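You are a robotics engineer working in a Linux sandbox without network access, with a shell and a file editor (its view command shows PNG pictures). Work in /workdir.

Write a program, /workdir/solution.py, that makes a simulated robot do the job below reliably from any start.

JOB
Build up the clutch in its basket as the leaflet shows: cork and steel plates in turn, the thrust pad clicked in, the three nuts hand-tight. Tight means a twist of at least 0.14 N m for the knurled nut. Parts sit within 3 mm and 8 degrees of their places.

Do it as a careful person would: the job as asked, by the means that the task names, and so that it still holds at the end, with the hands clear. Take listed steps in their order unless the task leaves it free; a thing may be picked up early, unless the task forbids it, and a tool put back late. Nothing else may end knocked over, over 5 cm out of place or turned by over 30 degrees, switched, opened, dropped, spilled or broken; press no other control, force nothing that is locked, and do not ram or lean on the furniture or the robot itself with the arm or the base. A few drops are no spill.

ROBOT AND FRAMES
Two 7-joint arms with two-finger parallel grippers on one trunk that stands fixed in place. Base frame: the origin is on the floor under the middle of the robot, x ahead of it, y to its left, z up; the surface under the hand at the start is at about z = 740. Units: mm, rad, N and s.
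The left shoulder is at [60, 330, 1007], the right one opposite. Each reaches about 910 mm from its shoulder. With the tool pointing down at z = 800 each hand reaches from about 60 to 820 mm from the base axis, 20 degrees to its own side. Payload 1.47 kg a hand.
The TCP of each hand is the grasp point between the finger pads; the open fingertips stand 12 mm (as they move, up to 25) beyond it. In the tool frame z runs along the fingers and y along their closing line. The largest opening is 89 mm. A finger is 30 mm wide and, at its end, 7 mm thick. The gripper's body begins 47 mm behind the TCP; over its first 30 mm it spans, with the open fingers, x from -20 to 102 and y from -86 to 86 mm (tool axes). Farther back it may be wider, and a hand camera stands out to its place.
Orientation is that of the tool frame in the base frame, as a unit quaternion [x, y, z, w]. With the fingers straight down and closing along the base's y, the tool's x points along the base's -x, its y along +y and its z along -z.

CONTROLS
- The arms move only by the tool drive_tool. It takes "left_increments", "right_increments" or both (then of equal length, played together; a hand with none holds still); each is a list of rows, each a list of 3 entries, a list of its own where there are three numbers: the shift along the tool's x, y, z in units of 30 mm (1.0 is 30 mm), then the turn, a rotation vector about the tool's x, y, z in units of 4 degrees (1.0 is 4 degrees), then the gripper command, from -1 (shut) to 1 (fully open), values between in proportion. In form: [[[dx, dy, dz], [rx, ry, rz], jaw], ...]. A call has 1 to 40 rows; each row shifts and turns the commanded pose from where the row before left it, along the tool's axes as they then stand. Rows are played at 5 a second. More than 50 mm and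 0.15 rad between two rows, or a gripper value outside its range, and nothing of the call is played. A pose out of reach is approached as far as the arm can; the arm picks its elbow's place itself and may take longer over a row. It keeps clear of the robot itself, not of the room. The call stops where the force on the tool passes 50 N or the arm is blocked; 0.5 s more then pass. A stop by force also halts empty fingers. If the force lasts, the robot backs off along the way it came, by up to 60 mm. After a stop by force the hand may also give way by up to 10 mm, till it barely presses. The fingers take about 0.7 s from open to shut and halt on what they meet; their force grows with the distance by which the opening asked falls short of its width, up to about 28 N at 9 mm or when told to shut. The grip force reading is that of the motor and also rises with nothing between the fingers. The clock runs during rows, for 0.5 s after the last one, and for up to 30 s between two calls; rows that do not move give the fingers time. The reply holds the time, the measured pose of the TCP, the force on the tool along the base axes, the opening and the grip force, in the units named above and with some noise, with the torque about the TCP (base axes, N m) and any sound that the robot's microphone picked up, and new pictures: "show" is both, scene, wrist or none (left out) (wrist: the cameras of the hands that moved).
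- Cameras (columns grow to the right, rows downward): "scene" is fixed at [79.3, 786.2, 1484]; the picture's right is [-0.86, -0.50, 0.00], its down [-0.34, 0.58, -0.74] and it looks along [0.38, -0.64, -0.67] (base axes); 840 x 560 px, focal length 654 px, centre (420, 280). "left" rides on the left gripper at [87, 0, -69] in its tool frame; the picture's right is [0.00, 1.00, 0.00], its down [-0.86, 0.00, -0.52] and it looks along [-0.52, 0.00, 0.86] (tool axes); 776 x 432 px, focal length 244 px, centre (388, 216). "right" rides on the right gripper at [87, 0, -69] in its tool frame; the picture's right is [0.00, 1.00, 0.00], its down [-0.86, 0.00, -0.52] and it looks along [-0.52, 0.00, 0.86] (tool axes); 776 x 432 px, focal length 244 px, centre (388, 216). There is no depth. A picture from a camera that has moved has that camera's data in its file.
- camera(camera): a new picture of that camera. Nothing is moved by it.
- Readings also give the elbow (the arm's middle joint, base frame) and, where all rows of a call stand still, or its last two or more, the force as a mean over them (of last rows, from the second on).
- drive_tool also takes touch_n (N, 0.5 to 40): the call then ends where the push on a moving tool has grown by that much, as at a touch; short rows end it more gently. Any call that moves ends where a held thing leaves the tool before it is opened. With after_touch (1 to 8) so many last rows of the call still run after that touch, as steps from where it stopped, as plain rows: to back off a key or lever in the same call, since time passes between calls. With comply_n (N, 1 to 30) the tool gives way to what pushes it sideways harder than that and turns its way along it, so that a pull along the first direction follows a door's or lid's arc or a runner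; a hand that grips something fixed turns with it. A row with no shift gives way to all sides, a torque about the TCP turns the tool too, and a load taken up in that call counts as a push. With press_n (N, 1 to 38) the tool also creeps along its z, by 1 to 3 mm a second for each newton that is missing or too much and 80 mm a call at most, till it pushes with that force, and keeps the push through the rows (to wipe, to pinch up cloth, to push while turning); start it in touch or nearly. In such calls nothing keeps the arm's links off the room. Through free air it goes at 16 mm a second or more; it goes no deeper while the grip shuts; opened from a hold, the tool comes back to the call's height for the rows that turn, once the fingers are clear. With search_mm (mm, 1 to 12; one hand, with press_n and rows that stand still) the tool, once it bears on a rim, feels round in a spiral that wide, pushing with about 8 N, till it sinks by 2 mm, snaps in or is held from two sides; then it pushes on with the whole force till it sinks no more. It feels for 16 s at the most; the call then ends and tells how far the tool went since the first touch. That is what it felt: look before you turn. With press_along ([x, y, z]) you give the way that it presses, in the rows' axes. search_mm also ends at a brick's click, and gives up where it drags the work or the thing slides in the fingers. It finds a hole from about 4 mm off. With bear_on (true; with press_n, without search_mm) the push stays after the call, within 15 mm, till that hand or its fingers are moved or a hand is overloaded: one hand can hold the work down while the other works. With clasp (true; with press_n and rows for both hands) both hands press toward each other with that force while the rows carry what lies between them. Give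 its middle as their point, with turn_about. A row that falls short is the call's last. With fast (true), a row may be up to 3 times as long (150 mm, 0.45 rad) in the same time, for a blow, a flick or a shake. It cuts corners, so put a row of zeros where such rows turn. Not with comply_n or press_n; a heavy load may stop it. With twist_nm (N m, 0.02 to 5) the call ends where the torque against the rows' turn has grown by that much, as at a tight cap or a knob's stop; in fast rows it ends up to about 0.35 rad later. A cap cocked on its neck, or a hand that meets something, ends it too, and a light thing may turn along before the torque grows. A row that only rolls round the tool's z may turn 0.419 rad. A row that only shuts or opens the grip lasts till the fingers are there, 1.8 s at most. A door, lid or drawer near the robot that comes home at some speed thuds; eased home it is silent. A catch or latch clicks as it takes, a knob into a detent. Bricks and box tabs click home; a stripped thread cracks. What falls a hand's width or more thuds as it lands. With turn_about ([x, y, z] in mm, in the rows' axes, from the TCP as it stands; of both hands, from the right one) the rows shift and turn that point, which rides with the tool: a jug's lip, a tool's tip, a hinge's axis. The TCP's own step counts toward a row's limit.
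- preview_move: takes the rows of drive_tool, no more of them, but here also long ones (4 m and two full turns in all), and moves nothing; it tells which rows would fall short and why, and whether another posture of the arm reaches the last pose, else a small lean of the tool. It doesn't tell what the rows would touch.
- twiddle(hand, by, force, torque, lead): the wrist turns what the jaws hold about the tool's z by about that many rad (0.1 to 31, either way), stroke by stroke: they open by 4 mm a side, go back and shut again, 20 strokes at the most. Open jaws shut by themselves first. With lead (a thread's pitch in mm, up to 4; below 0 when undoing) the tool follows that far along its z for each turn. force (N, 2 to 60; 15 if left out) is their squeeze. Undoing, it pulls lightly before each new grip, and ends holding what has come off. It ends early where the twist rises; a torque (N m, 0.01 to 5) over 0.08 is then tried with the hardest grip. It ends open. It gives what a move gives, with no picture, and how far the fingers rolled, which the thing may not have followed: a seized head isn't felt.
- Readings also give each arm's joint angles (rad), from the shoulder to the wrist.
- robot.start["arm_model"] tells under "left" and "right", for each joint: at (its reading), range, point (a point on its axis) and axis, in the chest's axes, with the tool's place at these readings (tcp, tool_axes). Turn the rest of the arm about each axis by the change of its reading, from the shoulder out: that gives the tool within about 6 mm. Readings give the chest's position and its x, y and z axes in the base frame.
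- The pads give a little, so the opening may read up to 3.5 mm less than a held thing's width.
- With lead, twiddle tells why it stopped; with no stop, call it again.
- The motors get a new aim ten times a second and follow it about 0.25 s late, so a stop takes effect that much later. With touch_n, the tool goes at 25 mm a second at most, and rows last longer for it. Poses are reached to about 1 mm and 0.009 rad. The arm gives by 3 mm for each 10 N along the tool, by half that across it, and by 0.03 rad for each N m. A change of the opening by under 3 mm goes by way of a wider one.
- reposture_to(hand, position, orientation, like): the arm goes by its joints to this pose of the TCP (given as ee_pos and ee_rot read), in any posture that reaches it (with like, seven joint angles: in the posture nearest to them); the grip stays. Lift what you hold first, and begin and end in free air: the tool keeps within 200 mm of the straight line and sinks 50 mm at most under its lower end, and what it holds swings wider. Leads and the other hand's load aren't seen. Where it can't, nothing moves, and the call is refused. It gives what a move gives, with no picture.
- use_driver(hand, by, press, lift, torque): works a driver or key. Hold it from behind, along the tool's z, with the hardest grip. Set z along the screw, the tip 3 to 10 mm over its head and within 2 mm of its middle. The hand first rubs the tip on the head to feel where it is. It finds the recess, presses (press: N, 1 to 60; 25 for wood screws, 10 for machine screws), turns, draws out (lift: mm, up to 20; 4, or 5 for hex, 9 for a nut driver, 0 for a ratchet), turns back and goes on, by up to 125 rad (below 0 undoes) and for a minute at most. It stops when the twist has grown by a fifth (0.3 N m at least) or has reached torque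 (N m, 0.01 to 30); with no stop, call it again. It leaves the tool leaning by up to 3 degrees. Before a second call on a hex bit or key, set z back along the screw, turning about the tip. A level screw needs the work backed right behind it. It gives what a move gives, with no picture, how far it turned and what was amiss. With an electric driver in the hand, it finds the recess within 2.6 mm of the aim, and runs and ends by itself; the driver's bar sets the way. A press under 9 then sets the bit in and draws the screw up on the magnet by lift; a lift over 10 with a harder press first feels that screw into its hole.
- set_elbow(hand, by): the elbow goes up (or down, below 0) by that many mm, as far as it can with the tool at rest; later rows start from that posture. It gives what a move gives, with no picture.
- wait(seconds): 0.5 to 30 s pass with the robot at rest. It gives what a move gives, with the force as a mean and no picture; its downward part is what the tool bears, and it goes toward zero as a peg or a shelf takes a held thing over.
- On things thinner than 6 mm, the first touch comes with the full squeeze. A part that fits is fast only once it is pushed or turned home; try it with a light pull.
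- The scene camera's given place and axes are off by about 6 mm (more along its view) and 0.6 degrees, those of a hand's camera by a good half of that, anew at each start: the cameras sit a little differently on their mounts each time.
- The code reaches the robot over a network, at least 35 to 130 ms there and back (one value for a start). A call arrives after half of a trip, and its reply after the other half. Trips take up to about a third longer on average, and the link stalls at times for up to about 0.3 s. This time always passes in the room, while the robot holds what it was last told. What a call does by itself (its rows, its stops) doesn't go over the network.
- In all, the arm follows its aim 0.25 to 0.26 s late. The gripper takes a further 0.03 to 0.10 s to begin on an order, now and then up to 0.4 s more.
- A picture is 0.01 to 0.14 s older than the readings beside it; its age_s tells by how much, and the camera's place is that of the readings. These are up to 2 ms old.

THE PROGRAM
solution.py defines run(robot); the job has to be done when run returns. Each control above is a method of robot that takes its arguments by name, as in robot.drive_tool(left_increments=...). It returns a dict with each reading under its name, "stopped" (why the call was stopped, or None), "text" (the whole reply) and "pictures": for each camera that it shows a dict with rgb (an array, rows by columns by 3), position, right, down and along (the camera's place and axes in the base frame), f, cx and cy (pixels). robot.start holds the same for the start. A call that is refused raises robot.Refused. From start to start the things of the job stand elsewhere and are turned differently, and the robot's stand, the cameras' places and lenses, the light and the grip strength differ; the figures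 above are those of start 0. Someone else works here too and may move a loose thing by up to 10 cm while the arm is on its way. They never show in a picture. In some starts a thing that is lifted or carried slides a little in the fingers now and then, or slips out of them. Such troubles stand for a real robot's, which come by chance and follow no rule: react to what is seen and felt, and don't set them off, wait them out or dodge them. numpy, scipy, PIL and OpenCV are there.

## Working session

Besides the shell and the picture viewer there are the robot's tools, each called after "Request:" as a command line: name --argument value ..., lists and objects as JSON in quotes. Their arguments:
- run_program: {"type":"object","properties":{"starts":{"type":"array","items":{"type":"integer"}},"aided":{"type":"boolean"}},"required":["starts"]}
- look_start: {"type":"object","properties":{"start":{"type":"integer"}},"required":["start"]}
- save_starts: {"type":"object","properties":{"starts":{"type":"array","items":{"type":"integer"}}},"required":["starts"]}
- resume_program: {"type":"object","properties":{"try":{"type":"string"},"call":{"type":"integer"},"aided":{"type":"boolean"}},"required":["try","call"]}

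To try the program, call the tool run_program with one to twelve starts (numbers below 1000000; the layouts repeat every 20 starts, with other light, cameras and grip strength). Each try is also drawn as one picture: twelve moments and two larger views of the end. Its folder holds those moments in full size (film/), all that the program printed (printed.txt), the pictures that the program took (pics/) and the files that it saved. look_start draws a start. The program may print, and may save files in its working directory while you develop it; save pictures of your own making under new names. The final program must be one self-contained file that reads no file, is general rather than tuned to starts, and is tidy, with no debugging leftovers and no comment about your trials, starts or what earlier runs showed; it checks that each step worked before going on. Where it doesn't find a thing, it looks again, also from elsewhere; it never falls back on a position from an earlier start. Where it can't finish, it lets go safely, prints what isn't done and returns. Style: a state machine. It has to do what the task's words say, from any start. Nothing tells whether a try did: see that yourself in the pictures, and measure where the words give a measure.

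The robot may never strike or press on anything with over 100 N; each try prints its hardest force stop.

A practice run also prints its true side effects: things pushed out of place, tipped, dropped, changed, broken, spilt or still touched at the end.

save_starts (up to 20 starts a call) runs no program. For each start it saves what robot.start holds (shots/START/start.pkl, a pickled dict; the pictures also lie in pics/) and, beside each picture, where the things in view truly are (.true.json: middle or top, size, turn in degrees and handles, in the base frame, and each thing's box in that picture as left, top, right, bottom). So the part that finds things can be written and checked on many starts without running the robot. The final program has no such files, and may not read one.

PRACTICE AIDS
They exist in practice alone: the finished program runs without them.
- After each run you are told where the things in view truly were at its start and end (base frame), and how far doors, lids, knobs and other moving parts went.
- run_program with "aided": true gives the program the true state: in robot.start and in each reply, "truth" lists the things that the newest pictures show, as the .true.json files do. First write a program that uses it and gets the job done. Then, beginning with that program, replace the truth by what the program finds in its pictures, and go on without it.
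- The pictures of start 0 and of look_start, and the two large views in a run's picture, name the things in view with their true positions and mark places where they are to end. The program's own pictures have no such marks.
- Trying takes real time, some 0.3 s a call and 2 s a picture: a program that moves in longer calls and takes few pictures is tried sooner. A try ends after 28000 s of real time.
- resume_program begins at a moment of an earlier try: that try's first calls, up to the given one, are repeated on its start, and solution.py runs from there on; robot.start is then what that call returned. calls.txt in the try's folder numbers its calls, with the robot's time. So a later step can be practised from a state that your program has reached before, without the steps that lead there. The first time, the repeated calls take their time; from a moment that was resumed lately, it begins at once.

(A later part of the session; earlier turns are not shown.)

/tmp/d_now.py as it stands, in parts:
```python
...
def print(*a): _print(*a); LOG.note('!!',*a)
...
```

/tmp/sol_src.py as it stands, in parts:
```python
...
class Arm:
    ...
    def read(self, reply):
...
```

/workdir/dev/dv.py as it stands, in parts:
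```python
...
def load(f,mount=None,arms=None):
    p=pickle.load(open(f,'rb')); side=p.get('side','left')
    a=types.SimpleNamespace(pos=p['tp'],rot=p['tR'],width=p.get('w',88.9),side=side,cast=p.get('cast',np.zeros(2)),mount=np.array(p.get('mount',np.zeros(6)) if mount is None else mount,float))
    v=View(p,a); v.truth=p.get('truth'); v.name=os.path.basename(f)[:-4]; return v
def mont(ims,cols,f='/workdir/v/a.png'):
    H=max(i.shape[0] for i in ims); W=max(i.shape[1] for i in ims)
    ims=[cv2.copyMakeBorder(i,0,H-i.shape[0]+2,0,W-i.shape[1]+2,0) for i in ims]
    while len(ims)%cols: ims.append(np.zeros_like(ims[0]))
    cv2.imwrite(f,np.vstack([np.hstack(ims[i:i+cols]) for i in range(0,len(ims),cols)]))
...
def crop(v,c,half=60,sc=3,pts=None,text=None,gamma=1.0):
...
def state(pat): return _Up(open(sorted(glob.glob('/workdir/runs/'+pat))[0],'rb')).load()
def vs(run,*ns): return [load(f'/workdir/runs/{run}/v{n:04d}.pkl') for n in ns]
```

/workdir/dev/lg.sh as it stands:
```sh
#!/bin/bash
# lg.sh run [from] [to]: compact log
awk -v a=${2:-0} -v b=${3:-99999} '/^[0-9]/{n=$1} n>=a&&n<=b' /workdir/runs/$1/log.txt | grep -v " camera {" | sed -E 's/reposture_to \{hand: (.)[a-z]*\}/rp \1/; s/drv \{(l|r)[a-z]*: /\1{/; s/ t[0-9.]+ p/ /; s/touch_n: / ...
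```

View /workdir/v/a.png

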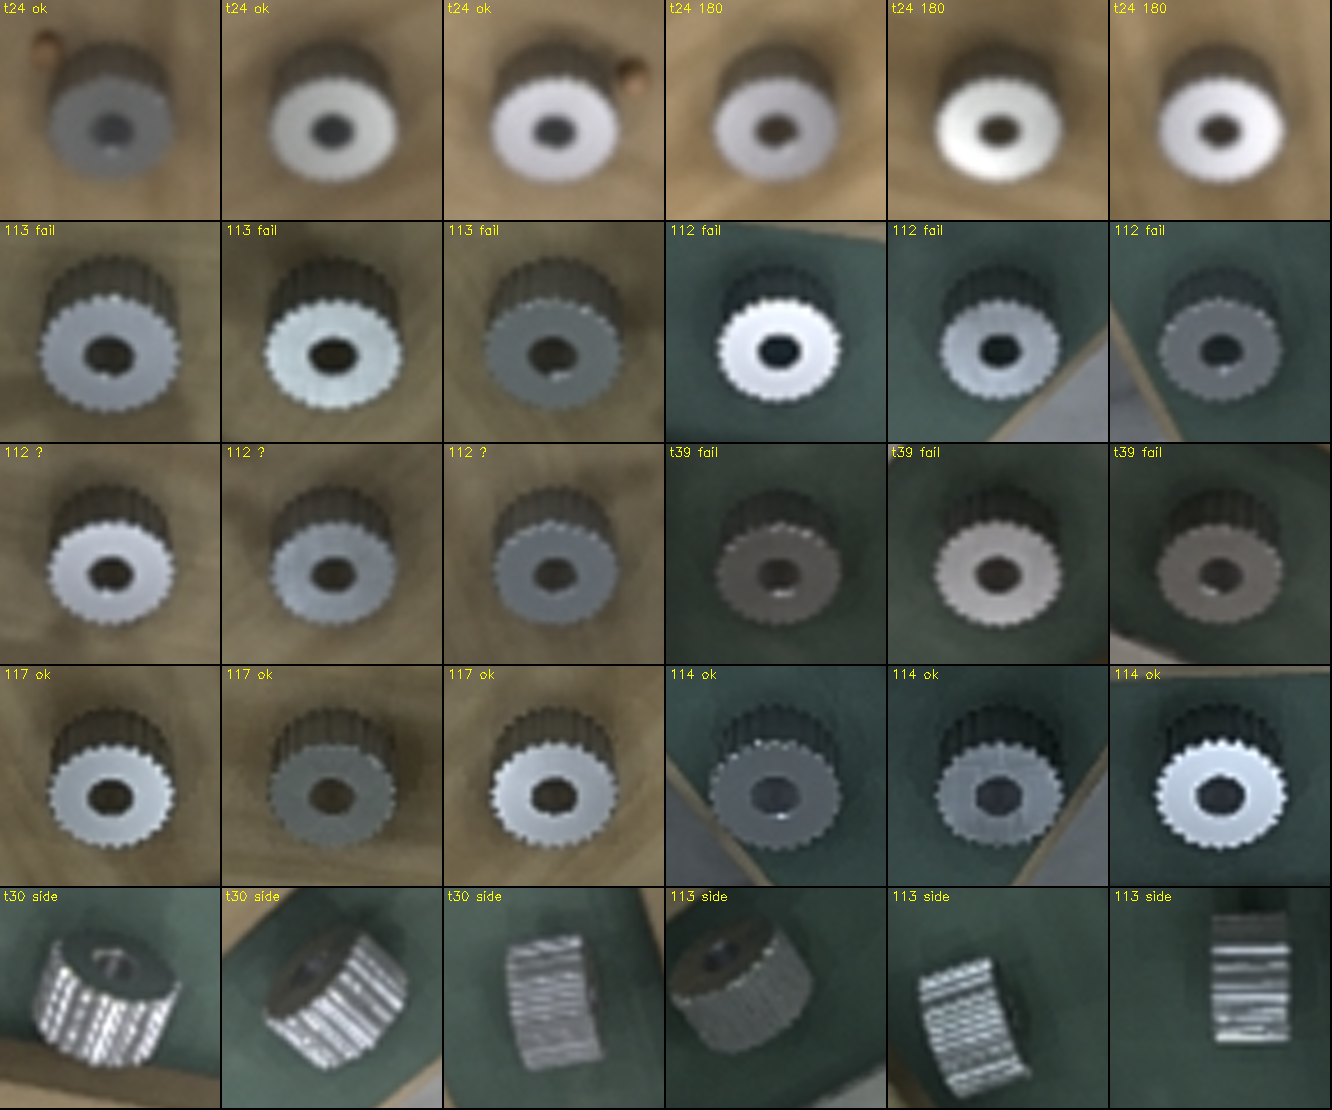

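```bash
cd /workdir/runs; ls 023_start113/pics | tail -5; ls 023_start113/film; cd ../dev; cat > q.py <<'P'
import pickle,glob,json
for run,a,b in (('023_start113',900,1500),('023_start112',1020,1320),('021_start39',860,1100),('021_start24',1190,1400),('023_start117',1000,1200),('023_start108',880,1120)):
    seen=[]
    for f in sorted(glob.glob(f'/workdir/runs/{run}/v*.pkl')):
        if not a<=int(f[-8:-4])<=b: continue
        p=pickle.load(open(f,'rb'))
        for t in p['truth'] or []:
            if 'nut' in t['name']:
                k=(t['name'],tuple(int(x) for x in t['centre']),t['tilt'])
                if k not in seen: seen.append(k)
    print(run,seen)
for s in range(20):
    for f in glob.glob(f'/workdir/shots/{s}/pics/*scene.true.json')+glob.glob(f'/workdir/shots/{s}/*scene.true.json'):
        T=json.load(open(f)); T=T if isinstance(T,list) else T.get('things',T)
        print(s,[(t['name'][-5:],t['centre'],t['tilt']) for t in T if 'nut' in t['name']])
P
python3 q.py; W=200 ./lg.sh 021_start24 1250 1275 | grep -a -A6 "== seat"; W=200 ./lg.sh 021_start39 880 930 | grep -a -A6 "== seat"
```

```text
994_left.png
996_left.json
996_left.png
998_left.json
998_left.png
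00_0s.png
01_76s.png
02_128s.png
03_259s.png
04_403s.png
05_692s.png
06_851s.png
07_1165s.png
08_1434s.png
09_1961s.png
10_2291s.png
11_2600s.png
023_start113 [('knurled nut', (500, 91, 842), 0)]
023_start112 [('knurled nut', (584, 113, 842), 0), ('knurled nut', (585, 113, 842), 0)]
021_start39 [('knurled nut', (502, 90, 842), 0), ('knurled nut', (501, 90, 842), 0)]
021_start24 [('knurled nut', (663, 100, 745), 180), ('knurled nut', (663, 101, 746), 180), ('knurled nut', (567, 500, 757), 180), ('knurled nut', (571, 159, 870), 180), ('knurled nut', (569, 160, 842), 180)]
023_start117 [('knurled nut', (532, 60, 842), 0)]
023_start108 [('knurled nut', (704, -77, 750), 48), ('knurled nut', (632, 56, 842), 0), ('knurled nut', (704, -77, 750), 47)]
0 [('d nut', [668.0, -25.0, 745.0], 180)]
1 [('d nut', [204.0, -28.0, 745.0], 0)]
2 [('d nut', [312.0, -129.0, 745.0], 0)]
3 [('d nut', [272.0, -327.0, 745.0], 0)]
4 [('d nut', [663.0, 100.0, 745.0], 180)]
5 [('d nut', [393.0, -37.0, 757.0], 0)]
6 [('d nut', [254.0, 54.0, 745.0], 0)]
7 [('d nut', [265.0, -74.0, 750.0], 90)]
8 [('d nut', [704.0, -77.0, 751.0], 49)]
9 [('d nut', [557.0, 26.0, 757.0], 0)]
10 [('d nut', [405.0, 159.0, 745.0], 0)]
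11 [('d nut', [344.0, 174.0, 757.0], 0)]
12 [('d nut', [439.0, -151.0, 757.0], 0)]
13 [('d nut', [273.0, -217.0, 745.0], 0)]
14 [('d nut', [287.0, 33.0, 757.0], 0)]
15 [('d nut', [270.0, -17.0, 757.0], 0), ('d nut', [256.0, -221.0, 757.0], 0), ('d nut', [234.0, -80.0, 751.0], 51)]
16 [('d nut', [220.0, -115.0, 745.0], 0)]
17 [('d nut', [322.0, -122.0, 745.0], 0)]
18 [('d nut', [252.0, 20.0, 745.0], 0)]
19 [('d nut', [272.0, -29.0, 745.0], 0)]
# == seat step 16 
1256 l{2,T4} [569.2,161.4,872.6] [148.6,0.0,-0.1] f[0.6,-0.1,-1.3] w18.9
# == screw_on step 16 
1257 twiddle {hand: left,by: 25,force: 15,torque: 0.2,lead: 1} [569.1,159.3,868.5] [-2.3,-0.3,0.1] f[-0.2,0.8,-0.2] w29.0 | fingers rolled: 18.326 | strokes: 7
1258 rp l [569.1,159.3,868.5] [-2.3,-0.3,0.1] f[-0.5,0.0,-0.2] w29.0
1259 l{1} [569.9,160.3,868.4] [-2.3,-0.3,0.1] f[0.6,0.0,-0.6] w29.0
1260 twiddle {hand: left,by: 25,force: 15,torque: 0.2,lead: 1} [569.3,160.4,868.8] [-33.2,-1.1,0.1] f[0.2,0.1,-0.5] w28.5 | fingers rolled: 19.373 | strokes: 7
# == seat step 15 
900 l{2,T4} [483.0,58.0,878.7] [143.6,0.1,0.0] f[0.2,0.6,0.5] w18.3 | stopped in row 2 (left hand): TOUCH
901 l{2,T6} [483.2,57.1,878.3] [143.6,0.3,0.0] f[-0.6,-0.1,1.4] w18.3 | stopped in row 2 (left hand): TOUCH
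902 l{2,press_n: 10,,search_mm: 3} [481.4,57.8,865.7] [144.1,0.8,-0.1] f[1.3,1.1,6.8] w18.3 | the left tool went since the first touch: [-1.9, -0.4, -2.1]
903 rp l [481.7,58.5,866.1] [144.3,0.9,-0.1] f[1.1,0.5,0.6] w18.3
# == screw_on step 15 
904 twiddle {hand: left,by: 25,force: 15,torque: 0.2,lead: 1} [482.0,59.3,865.8] [-15.7,-0.5,0.1] f[0.4,0.1,0.3] w28.2 | fingers rolled: 18.5 | strokes: 7
```

```bash
cd /workdir/dev; grep -a -n "!!\|measure_small\|find_parts" /workdir/runs/023_start118/log.txt | cut -c1-220 | head -40; n=$(grep -a -m1 -B3 '!!' /workdir/runs/023_start118/log.txt | grep -a -o '^[0-9]*' | tail -1); W=200 ./lg.sh 023_start118 $((n-8)) $((n+3))
```

```text
39:# find_parts [('stee', 515, -71), ('stee', 366, -72), ('stee', 516, -212), ('thru', 558, 222), ('hub', 297, 124), ('bask', 488, 122), ('pres', 298, -260), ('cork', 514, 312), ('cork', 513, 450), ('cork', 363, 451), ('
702:# measure_small thrust pad [605.9, 157.4, 740.1] yaw 0.0 tilt 0.0
747:# measure_small thrust pad [366.7, -69.3, 752.1] yaw 0.0 tilt 0.0
766:# !! Trouble: the left arm was stopped on its way
811:# find_parts [('nut', 252, -88), ('spri', 500, 21), ('spri', 357, 213), ('spri', 608, 396), ('nut', 253, 19), ('thru', 478, 39), ('nut', 590, 17)]
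824:# measure_small thrust pad [469.8, 40.0, 760.1] yaw -70.3 tilt 90.0
826:# !! Trouble: the thrust pad offers no grip within reach
883:# find_parts [('nut', 251, 22), ('nut', 251, -93), ('spri', 608, 396), ('nut', 591, 16), ('spri', 505, 18), ('spri', 358, 212), ('thru', 480, 43)]
901:# measure_small thrust pad [470.1, 40.2, 760.1] yaw -70.3 tilt 90.0
903:# !! Trouble: the thrust pad offers no grip within reach
958:# find_parts [('nut', 251, 17), ('nut', 590, 16), ('nut', 250, -87), ('spri', 608, 393), ('spri', 505, 20), ('spri', 365, 213), ('thru', 477, 43)]
976:# measure_small thrust pad [468.6, 39.2, 760.1] yaw -70.3 tilt 90.0
978:# !! Trouble: the thrust pad offers no grip within reach
1024:# find_parts [('nut', 250, -87), ('spri', 501, 21), ('nut', 255, 22), ('spri', 608, 396), ('spri', 360, 211), ('nut', 591, 17), ('thru', 557, 16)]
1037:# measure_small thrust pad None
1038:# !! Trouble: the thrust pad is not where it was seen
1083:# find_parts [('nut', 251, -87), ('nut', 253, 23), ('spri', 502, 17), ('spri', 609, 397), ('spri', 360, 210), ('nut', 589, 18), ('thru', 372, -30)]
1094:# measure_small thrust pad None
1095:# !! Trouble: the thrust pad is not where it was seen
1144:# find_parts [('nut', 251, -93), ('nut', 252, 23), ('spri', 607, 395), ('nut', 591, 14), ('spri', 507, 20), ('spri', 359, 212), ('thru', 524, -30)]
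1155:# measure_small thrust pad None
1156:# !! Trouble: the thrust pad is not where it was seen
1203:# find_parts [('nut', 252, 17), ('nut', 589, 17), ('nut', 255, -88), ('spri', 607, 393), ('spri', 505, 20), ('spri', 357, 212), ('thru', 514, 265)]
1214:# measure_small thrust pad None
1215:# !! Trouble: the thrust pad is not where it was seen
1260:# find_parts [('nut', 251, -88), ('nut', 253, 24), ('spri', 502, 18), ('spri', 608, 396), ('spri', 360, 211), ('nut', 589, 17), ('thru', 352, -251)]
1270:# measure_small thrust pad None
1271:# !! Trouble: the thrust pad is not where it was seen
1278:# !! Not fitted: thrust pad, spring, spring, spring, nut, nut, nut
583 l{4,T3.0} [367.0,-60.1,785.5] [90.2,0.0,-0.2] f[0.1,0.1,0.7] w28.6
584 l{1} [367.0,-60.1,785.7] [90.2,0.0,-0.2] f[-0.3,-0.2,0.7] w28.6
585 l{1} [365.8,-59.7,784.7] [90.2,0.0,-0.2] f[-0.2,0.1,0.2] w28.6
586 l{2} [365.8,-59.7,784.8] [90.2,0.0,-0.2] f[-0.8,-0.2,1.1] w16.0
# grasp-pic
588 l{2} [366.8,-59.9,793.3] [90.2,0.0,-0.2] f[0.1,-0.3,0.5] w16.0
589 l{3} [365.9,-58.9,825.5] [90.2,0.0,-0.2] f[-1.1,-0.2,-0.2] w16.0
# == carry step 10 
590 l{2} [366.3,-59.1,859.2] [90.2,0.0,-0.2] f[-1.0,-0.2,0.1] w16.0
591 rp l [491.2,114.5,897.7] [-149.8,-0.1,0.0] f[-0.6,-0.2,1.1] w0.0 | heard: thud | stopped (left hand): the held thing left the tool; the commanded pose is now the measured one
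# !! Trouble: the left arm was stopped on its way
# == recover step 10 
592 rp l [491.1,114.4,897.6] [-149.8,-0.1,0.0] f[-0.4,-0.1,-0.7] w0.0
593 l{1} [491.1,114.4,897.6] [-149.8,-0.1,0.0] f[0.6,-0.4,0.6] w8.0
594 l{1} [491.1,114.4,897.6] [-149.8,-0.1,0.0] f[0.8,0.5,0.1] w8.0
# == search_clutch step 10 
```

```bash
cd /workdir/dev; cat > q.py <<'P'
from dv import *
run='023_start118'
L=open(f'/workdir/runs/{run}/log.txt').read().split('\n')
ns=[int(k.split()[0]) for k in L[812:824] if ' camera ' in k]; print(ns)
V=vs(run,*ns)
print([ (t['name'],t['centre'],t['tilt'],t['yaw'],t['size']) for t in V[0].truth])
j=state(f'{run}/st{ns[-1]:04d}_approach.pk'); print(j.clutch.basket.pos,j.clutch.basket.yaw,[(p.kind.name,p.pos.round()) for p in j.room.parts])
mont([crop(v,(476,52,760),130,1.7) for v in V],3)
P
python3 q.py
```

```text
[636, 638, 642]
[('clutch basket', [500.0, 120.0, 784.0], 0, -90.0, [124.0, 124.0, 64.0]), ('thrust washer', [500.0, 120.0, 788.0], 0, 150.0, [42.0, 42.0, 4.0]), ('clutch hub', [500.0, 120.0, 819.0], 0, 150.0, [98.0, 98.0, 58.0]), ('cork plate', [500.0, 120.0, 794.0], 0, 150.0, [111.0, 103.0, 3.0]), ('steel plate', [501.0, 121.0, 797.0], 0, 150.0, [98.0, 98.0, 2.0]), ('cork plate', [500.0, 120.0, 803.0], 0, -90.0, [111.0, 103.0, 3.0]), ('steel plate', [500.0, 120.0, 801.0], 0, 90.0, [98.0, 98.0, 2.0]), ('cork plate', [500.0, 121.0, 799.0], 0, -90.0, [111.0, 103.0, 3.0]), ('steel plate', [501.0, 121.0, 805.0], 0, -30.0, [98.0, 98.0, 2.0]), ('cork plate', [500.0, 121.0, 808.0], 0, -90.0, [111.0, 103.0, 3.0]), ('pressure plate', [500.0, 120.0, 818.0], 0, -90.0, [98.0, 98.0, 18.0]), ('clutch spring', [503.0, 20.0, 762.0], 0, 109.0, [14.0, 14.0, 20.0]), ('clutch spring', [358.0, 212.0, 762.0], 0, -90.0, [14.0, 14.0, 20.0]), ('clutch spring', [611.0, 395.0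, 750.0], 0, 124.0, [14.0, 14.0, 20.0]), ('thrust pad', [476.0, 42.0, 760.0], 90, -69.0, [16.0, 16.0, 15.0]), ('knurled nut', [252.0, 20.0, 745.0], 0, -21.0, [19.0, 19.0, 11.0])]
[500.52 120.76 752.07] 30.230327009514486 [('nut', array([252., -88., 748.])), ('spring', array([501.,  21., 745.])), ('spring', array([358., 213., 745.])), ('spring', array([609., 397., 745.])), ('nut', array([253.,  20., 748.])), ('thrust pad', array([477.,  43., 753.])), ('nut', array([591.,  17., 748.]))]
```

View /workdir/v/a.png

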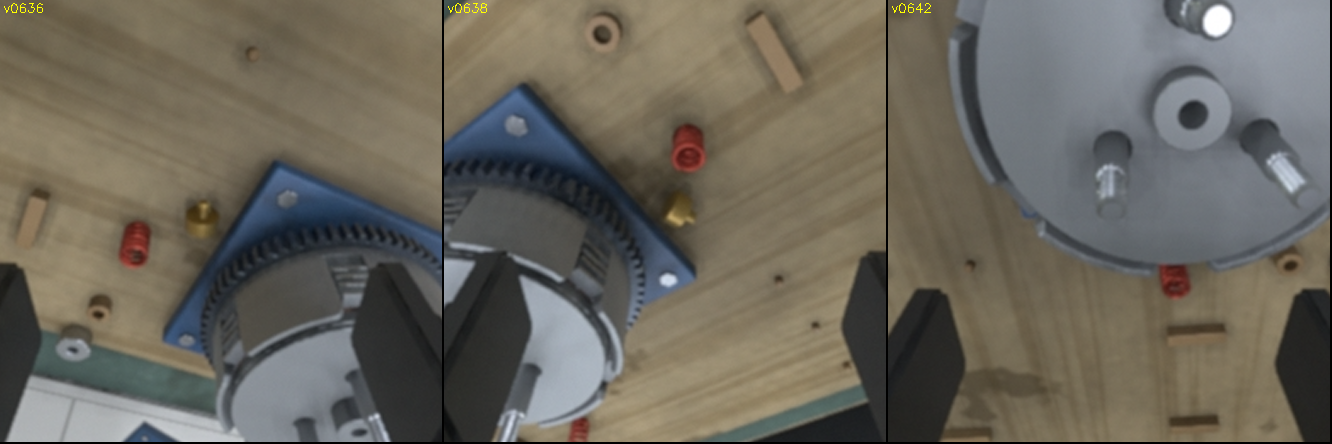

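```bash
cd /workdir/dev; cat > q.py <<'P'
import glob,re
for d in sorted(glob.glob('/workdir/runs/0[12][0-9]_start*')):
    try: L=open(d+'/log.txt',errors='ignore').read().split('\n')
    except: continue
    step=st=None; out=[]; last=0
    for i,l in enumerate(L):
        m=re.match(r'# == (\w+) step (\d+)',l)
        if m: st,step=m[1],int(m[2]); last=step
        if 'left the tool' in l or ('!!' in l and ('slipped' in l or 'did not stay' in l) and 'left the tool' not in ''.join(L[i-3:i])):
            p=re.search(r' p\[([^]]*)\]',l)
            nxt=next((k for k in L[i:i+160] if k.startswith(('# measure_small','# measure_large'))),'')
            out.append(f"   s{step} {st} {p and p[1]} {'' if p else l[14:50]} -> {nxt[16:80]}")
    if out: print(d[-12:],'reached',last); print('\n'.join(out[:6]))
print(len(glob.glob('/workdir/runs/02[0-9]_start*')))
P
python3 q.py
```

```text
s/020_start5 reached 3
   s2 grasp 357.3,69.3,784.7  -> cork plate [414.6, 259.5, 760.2] yaw 0.1 tilt 0.0 0.79
   s2 grasp None the cork plate did not stay in the f -> cork plate [414.6, 259.5, 760.2] yaw 0.1 tilt 0.0 0.79
/021_start25 reached 7
   s3 grasp None the steel plate did not stay in the  -> steel plate [564.7, -120.0, 760.0] yaw 13.0 tilt 0.0 0.89
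   s5 grasp None the steel plate did not stay in the  -> steel plate [428.7, -119.9, 760.0] yaw 62.7 tilt 0.0 0.94
   s7 grasp 360.4,69.3,778.0  -> steel plate [391.0, 68.9, 752.1] yaw -0.5 tilt 0.0 0.91
   s7 grasp None the steel plate did not stay in the  -> steel plate [391.0, 68.9, 752.1] yaw -0.5 tilt 0.0 0.91
   s7 grasp None the steel plate did not stay in the  -> steel plate [394.8, 68.9, 752.0] yaw -0.3 tilt 0.0 0.89
   s7 grasp None the steel plate did not stay in the  -> steel plate [386.7, 68.7, 752.0] yaw -0.5 tilt 0.0 0.87
/021_start28 reached 3
   s3 grasp None the steel plate has slipped out of t -> steel plate [464.2, -119.6, 759.9] yaw 41.7 tilt 0.0 0.95
   s3 recover 426.6,-107.3,823.3  -> steel plate [464.2, -119.6, 759.9] yaw 41.7 tilt 0.0 0.95
   s3 carry 601.4,72.4,890.1  -> steel plate [614.7, -120.8, 759.0] yaw 13.0 tilt 0.0 0.91
   s3 grasp None the steel plate did not stay in the  -> steel plate [614.9, -260.6, 759.0] yaw 20.1 tilt 0.0 0.94
   s3 grasp 574.1,-120.7,788.4  -> steel plate [473.6, -121.4, 759.8] yaw 60.4 tilt 0.0 0.93
   s3 grasp None the steel plate did not stay in the  -> steel plate [473.6, -121.4, 759.8] yaw 60.4 tilt 0.0 0.93
/021_start36 reached 7
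   s0 grasp None the thrust washer did not stay in th -> thrust washer [507.7, 269.9, 759.9] yaw 0.1 tilt 0.0 0.93
   s0 lower 450.4,170.1,831.4  -> hub [297.5, 170.1, 751.7] yaw 50.1 tilt 0.0 0.74
   s3 grasp 276.9,-7.4,823.9  -> steel plate [328.5, -7.6, 756.4] yaw 60.3 tilt 5.7 0.91
   s3 grasp None the steel plate did not stay in the  -> steel plate [464.5, -20.0, 759.6] yaw 13.1 tilt 0.0 0.98
   s3 grasp None the steel plate did not stay in the  -> steel plate [464.4, -159.8, 759.5] yaw 20.1 tilt 0.0 0.94
   s3 grasp None the steel plate did not stay in the  -> steel plate [333.9, -8.9, 756.4] yaw 60.0 tilt 5.9 0.93
/021_start39 reached 15
   s9 grasp 364.8,-110.5,818.4  -> pressure plate [363.4, -119.9, 760.1] yaw 30.8 tilt 0.0 0.88
/022_start65 reached 3
   s3 approach 358.3,71.6,779.8  -> steel plate [401.8, 71.2, 751.5] yaw 0.4 tilt 0.0 0.88
   s3 approach 353.0,70.5,779.5  -> steel plate [398.4, 71.1, 751.4] yaw 0.2 tilt 0.0 0.88
   s3 approach 358.7,70.1,778.7  -> steel plate [395.6, 71.3, 751.5] yaw 60.7 tilt 0.0 0.88
   s3 approach 355.2,68.8,778.0  -> steel plate [394.3, 70.3, 751.6] yaw 60.1 tilt 0.0 0.9
   s3 approach 355.4,68.2,778.9  -> steel plate [389.5, 70.0, 751.6] yaw 60.8 tilt 0.0 0.91
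   s3 approach 344.9,69.6,778.5  -> steel plate [392.0, 69.7, 751.4] yaw 9.8 tilt 10.1 0.33
/022_start66 reached 3
   s3 approach 310.5,118.8,779.6  -> steel plate [350.5, 116.4, 751.4] yaw -3.9 tilt 0.0 0.91
   s3 approach 311.3,118.1,778.2  -> steel plate [354.1, 115.9, 751.6] yaw -4.2 tilt 0.0 0.8
   s3 approach 315.7,116.6,778.8  -> steel plate [354.1, 115.0, 751.9] yaw -4.4 tilt 0.0 0.7
   s3 approach 312.5,118.9,778.6  -> steel plate [356.6, 114.4, 751.7] yaw -5.6 tilt 0.0 0.82
   s3 approach 315.8,119.6,780.0  -> steel plate [359.7, 113.4, 751.7] yaw -6.8 tilt 0.0 0.77
   s3 approach 319.5,119.7,779.1  -> steel plate [361.3, 113.0, 751.6] yaw 52.9 tilt 0.0 0.84
/022_start73 reached 3
   s3 approach 307.1,70.9,779.6  -> steel plate [348.0, 69.6, 751.9] yaw -1.1 tilt 0.0 0.96
   s3 approach 309.9,67.6,778.9  -> steel plate [340.9, 67.4, 751.8] yaw -2.0 tilt 0.0 0.9
   s3 approach 372.9,67.9,779.5  -> steel plate [340.1, 68.3, 751.8] yaw -2.8 tilt 0.0 0.94
   s3 approach 299.5,71.2,779.1  -> steel plate [340.8, 67.8, 751.8] yaw 56.9 tilt 0.0 0.92
   s3 approach 300.7,71.5,778.6  -> steel plate [340.9, 67.9, 751.8] yaw -3.1 tilt 0.0 0.92
   s3 approach 300.0,71.1,778.8  -> steel plate [345.2, 65.7, 751.8] yaw -5.6 tilt 0.0 0.95
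/022_start85 reached 3
   s3 approach 359.6,67.5,778.6  -> steel plate [399.1, 68.8, 751.8] yaw 59.7 tilt 0.0 0.9
   s3 approach 359.2,68.3,778.1  -> steel plate [401.3, 68.5, 751.7] yaw -1.4 tilt 0.0 0.93
   s3 approach 358.9,68.2,780.9  -> steel plate [401.3, 68.5, 751.7] yaw -1.4 tilt 0.0 0.93
   s3 approach 361.4,68.6,779.5  -> steel plate [401.9, 68.8, 752.1] yaw 58.6 tilt 0.0 0.92
   s3 approach 362.1,68.5,779.5  -> steel plate [402.6, 68.2, 752.0] yaw -1.2 tilt 0.0 0.93
   s3 approach 362.9,69.5,778.9  -> steel plate [403.9, 68.3, 751.8] yaw -1.2 tilt 0.0 0.9
023_start103 reached 17
   s8 carry 474.8,176.5,893.1  -> cork plate [474.3, 266.9, 757.8] yaw 56.3 tilt 5.5 0.81
   s9 grasp None the pressure plate has slipped out o -> pressure plate [362.3, -260.8, 759.2] yaw 45.0 tilt 0.0 0.87
   s9 recover 363.1,-249.8,835.0  -> pressure plate [362.3, -260.8, 759.2] yaw 45.0 tilt 0.0 0.87
023_start108 reached 17
   s15 carry 473.0,-112.1,862.0  -> nut [509.2, -128.4, 752.2] yaw 0.0 tilt 0.0
023_start112 reached 16
   s14 grasp None the nut did not stay in the fingers -> nut [364.5, -57.4, 739.2] yaw 0.0 tilt 0.0
   s15 put None the nut has slipped out of the finge -> nut [452.1, -65.9, 751.2] yaw 0.0 tilt 0.0
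   s15 recover 466.0,-65.3,812.6  -> nut [452.1, -65.9, 751.2] yaw 0.0 tilt 0.0
   s16 carry 503.1,-27.7,870.8  -> nut [358.8, -42.9, 739.2] yaw 0.0 tilt 0.0
023_start118 reached 10
   s10 carry 491.2,114.5,897.7  -> thrust pad [469.8, 40.0, 760.1] yaw -70.3 tilt 90.0
023_start125 reached 3
   s3 approach 423.4,103.2,781.7  -> steel plate [404.8, 77.5, 751.5] yaw 1.1 tilt 0.0 0.95
   s3 approach 395.8,118.2,779.6  -> steel plate [402.6, 85.8, 751.4] yaw 61.1 tilt 0.0 0.93
023_start126 reached 3
   s3 approach 331.9,155.7,781.3  -> steel plate [342.2, 127.3, 751.7] yaw 60.9 tilt 0.0 0.93
   s3 approach 382.6,116.8,781.5  -> steel plate [349.8, 125.9, 751.8] yaw 2.4 tilt 0.0 0.89
34
```

```bash
cd /workdir/runs; grep -a "VAR" 023_start12[56]/log.txt | grep -a lean | cut -c1-200; for d in 02[0-3]_start*; do grep -a -A25 "grounded True" $d/log.txt | grep -a "grounded True\|!!\|== carry\|== set_down" | head -6 | cut -c1-90 | sed "s/^/$d /"; done | grep -v "023_start12\|022_start\(65\|66\|73\|85\)" | head -40
```

```text
023_start125/log.txt:# VAR lean -20 0 0 z 781.04 781.03 782.33 w 0.1 0.1 0.1 ([404.0, 77.0, 753.0], 0)
023_start125/log.txt:# VAR lean -45 0 0 z 780.57 780.84 781.14 w 17.0 17.0 17.0 ([404.0, 77.0, 767.0], 0)
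023_start125/log.txt:# VAR lean -62 0 0 z 777.13 777.71 777.81 w 17.0 17.0 17.0 ([405.0, 78.0, 767.0], 0)
023_start125/log.txt:# VAR lean -45 2 14 z 780.57 780.91 781.01 w 17.3 17.3 17.3 ([406.0, 79.0, 767.0], 0)
023_start125/log.txt:# VAR lean -8 2 0 z 779.29 779.42 780.22 w 0.2 0.2 0.2 ([402.0, 86.0, 753.0], 0)
023_start125/log.txt:# VAR lean -70 no way
023_start126/log.txt:# VAR lean -20 0 0 z 781.3 780.84 781.84 w 0.0 0.0 0.0 ([342.0, 127.0, 753.0], 0)
023_start126/log.txt:# VAR lean -45 0 0 z 780.83 780.83 781.03 w 17.4 17.4 17.4 ([343.0, 127.0, 768.0], 0)
023_start126/log.txt:# VAR lean -62 0 0 z 777.39 777.32 777.42 w 17.2 17.2 17.2 ([343.0, 128.0, 767.0], 0)
023_start126/log.txt:# VAR lean -45 2 14 z 780.83 780.87 781.07 w 17.2 17.2 17.2 ([343.0, 128.0, 767.0], 0)
023_start126/log.txt:# VAR lean -8 2 0 z 779.55 779.47 779.87 w 0.0 0.0 0.0 ([350.0, 126.0, 753.0], 0)
023_start126/log.txt:# VAR lean -70 no way
020_start5 # == grasp step 0 call 117 cost 7.3 ready True grounded True
020_start5 # == set_down step 0 call 128 
020_start5 # == grasp step 0 call 144 cost 6.6 ready True grounded True
020_start5 # == set_down step 0 call 155 
020_start5 # == grasp step 0 call 171 cost 8.9 ready True grounded True
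020_start5 # == carry step 0 call 185 
021_start25 # == grasp step 3 call 222 cost 10.0 ready True grounded True
021_start25 # !! Trouble: the steel plate did not stay in the fingers
021_start25 # == grasp step 5 call 444 cost 10.3 ready True grounded True
021_start25 # !! Trouble: the steel plate did not stay in the fingers
021_start25 # == grasp step 7 call 591 cost 10.7 ready True grounded True
021_start25 # !! Trouble: the steel plate did not stay in the fingers
```

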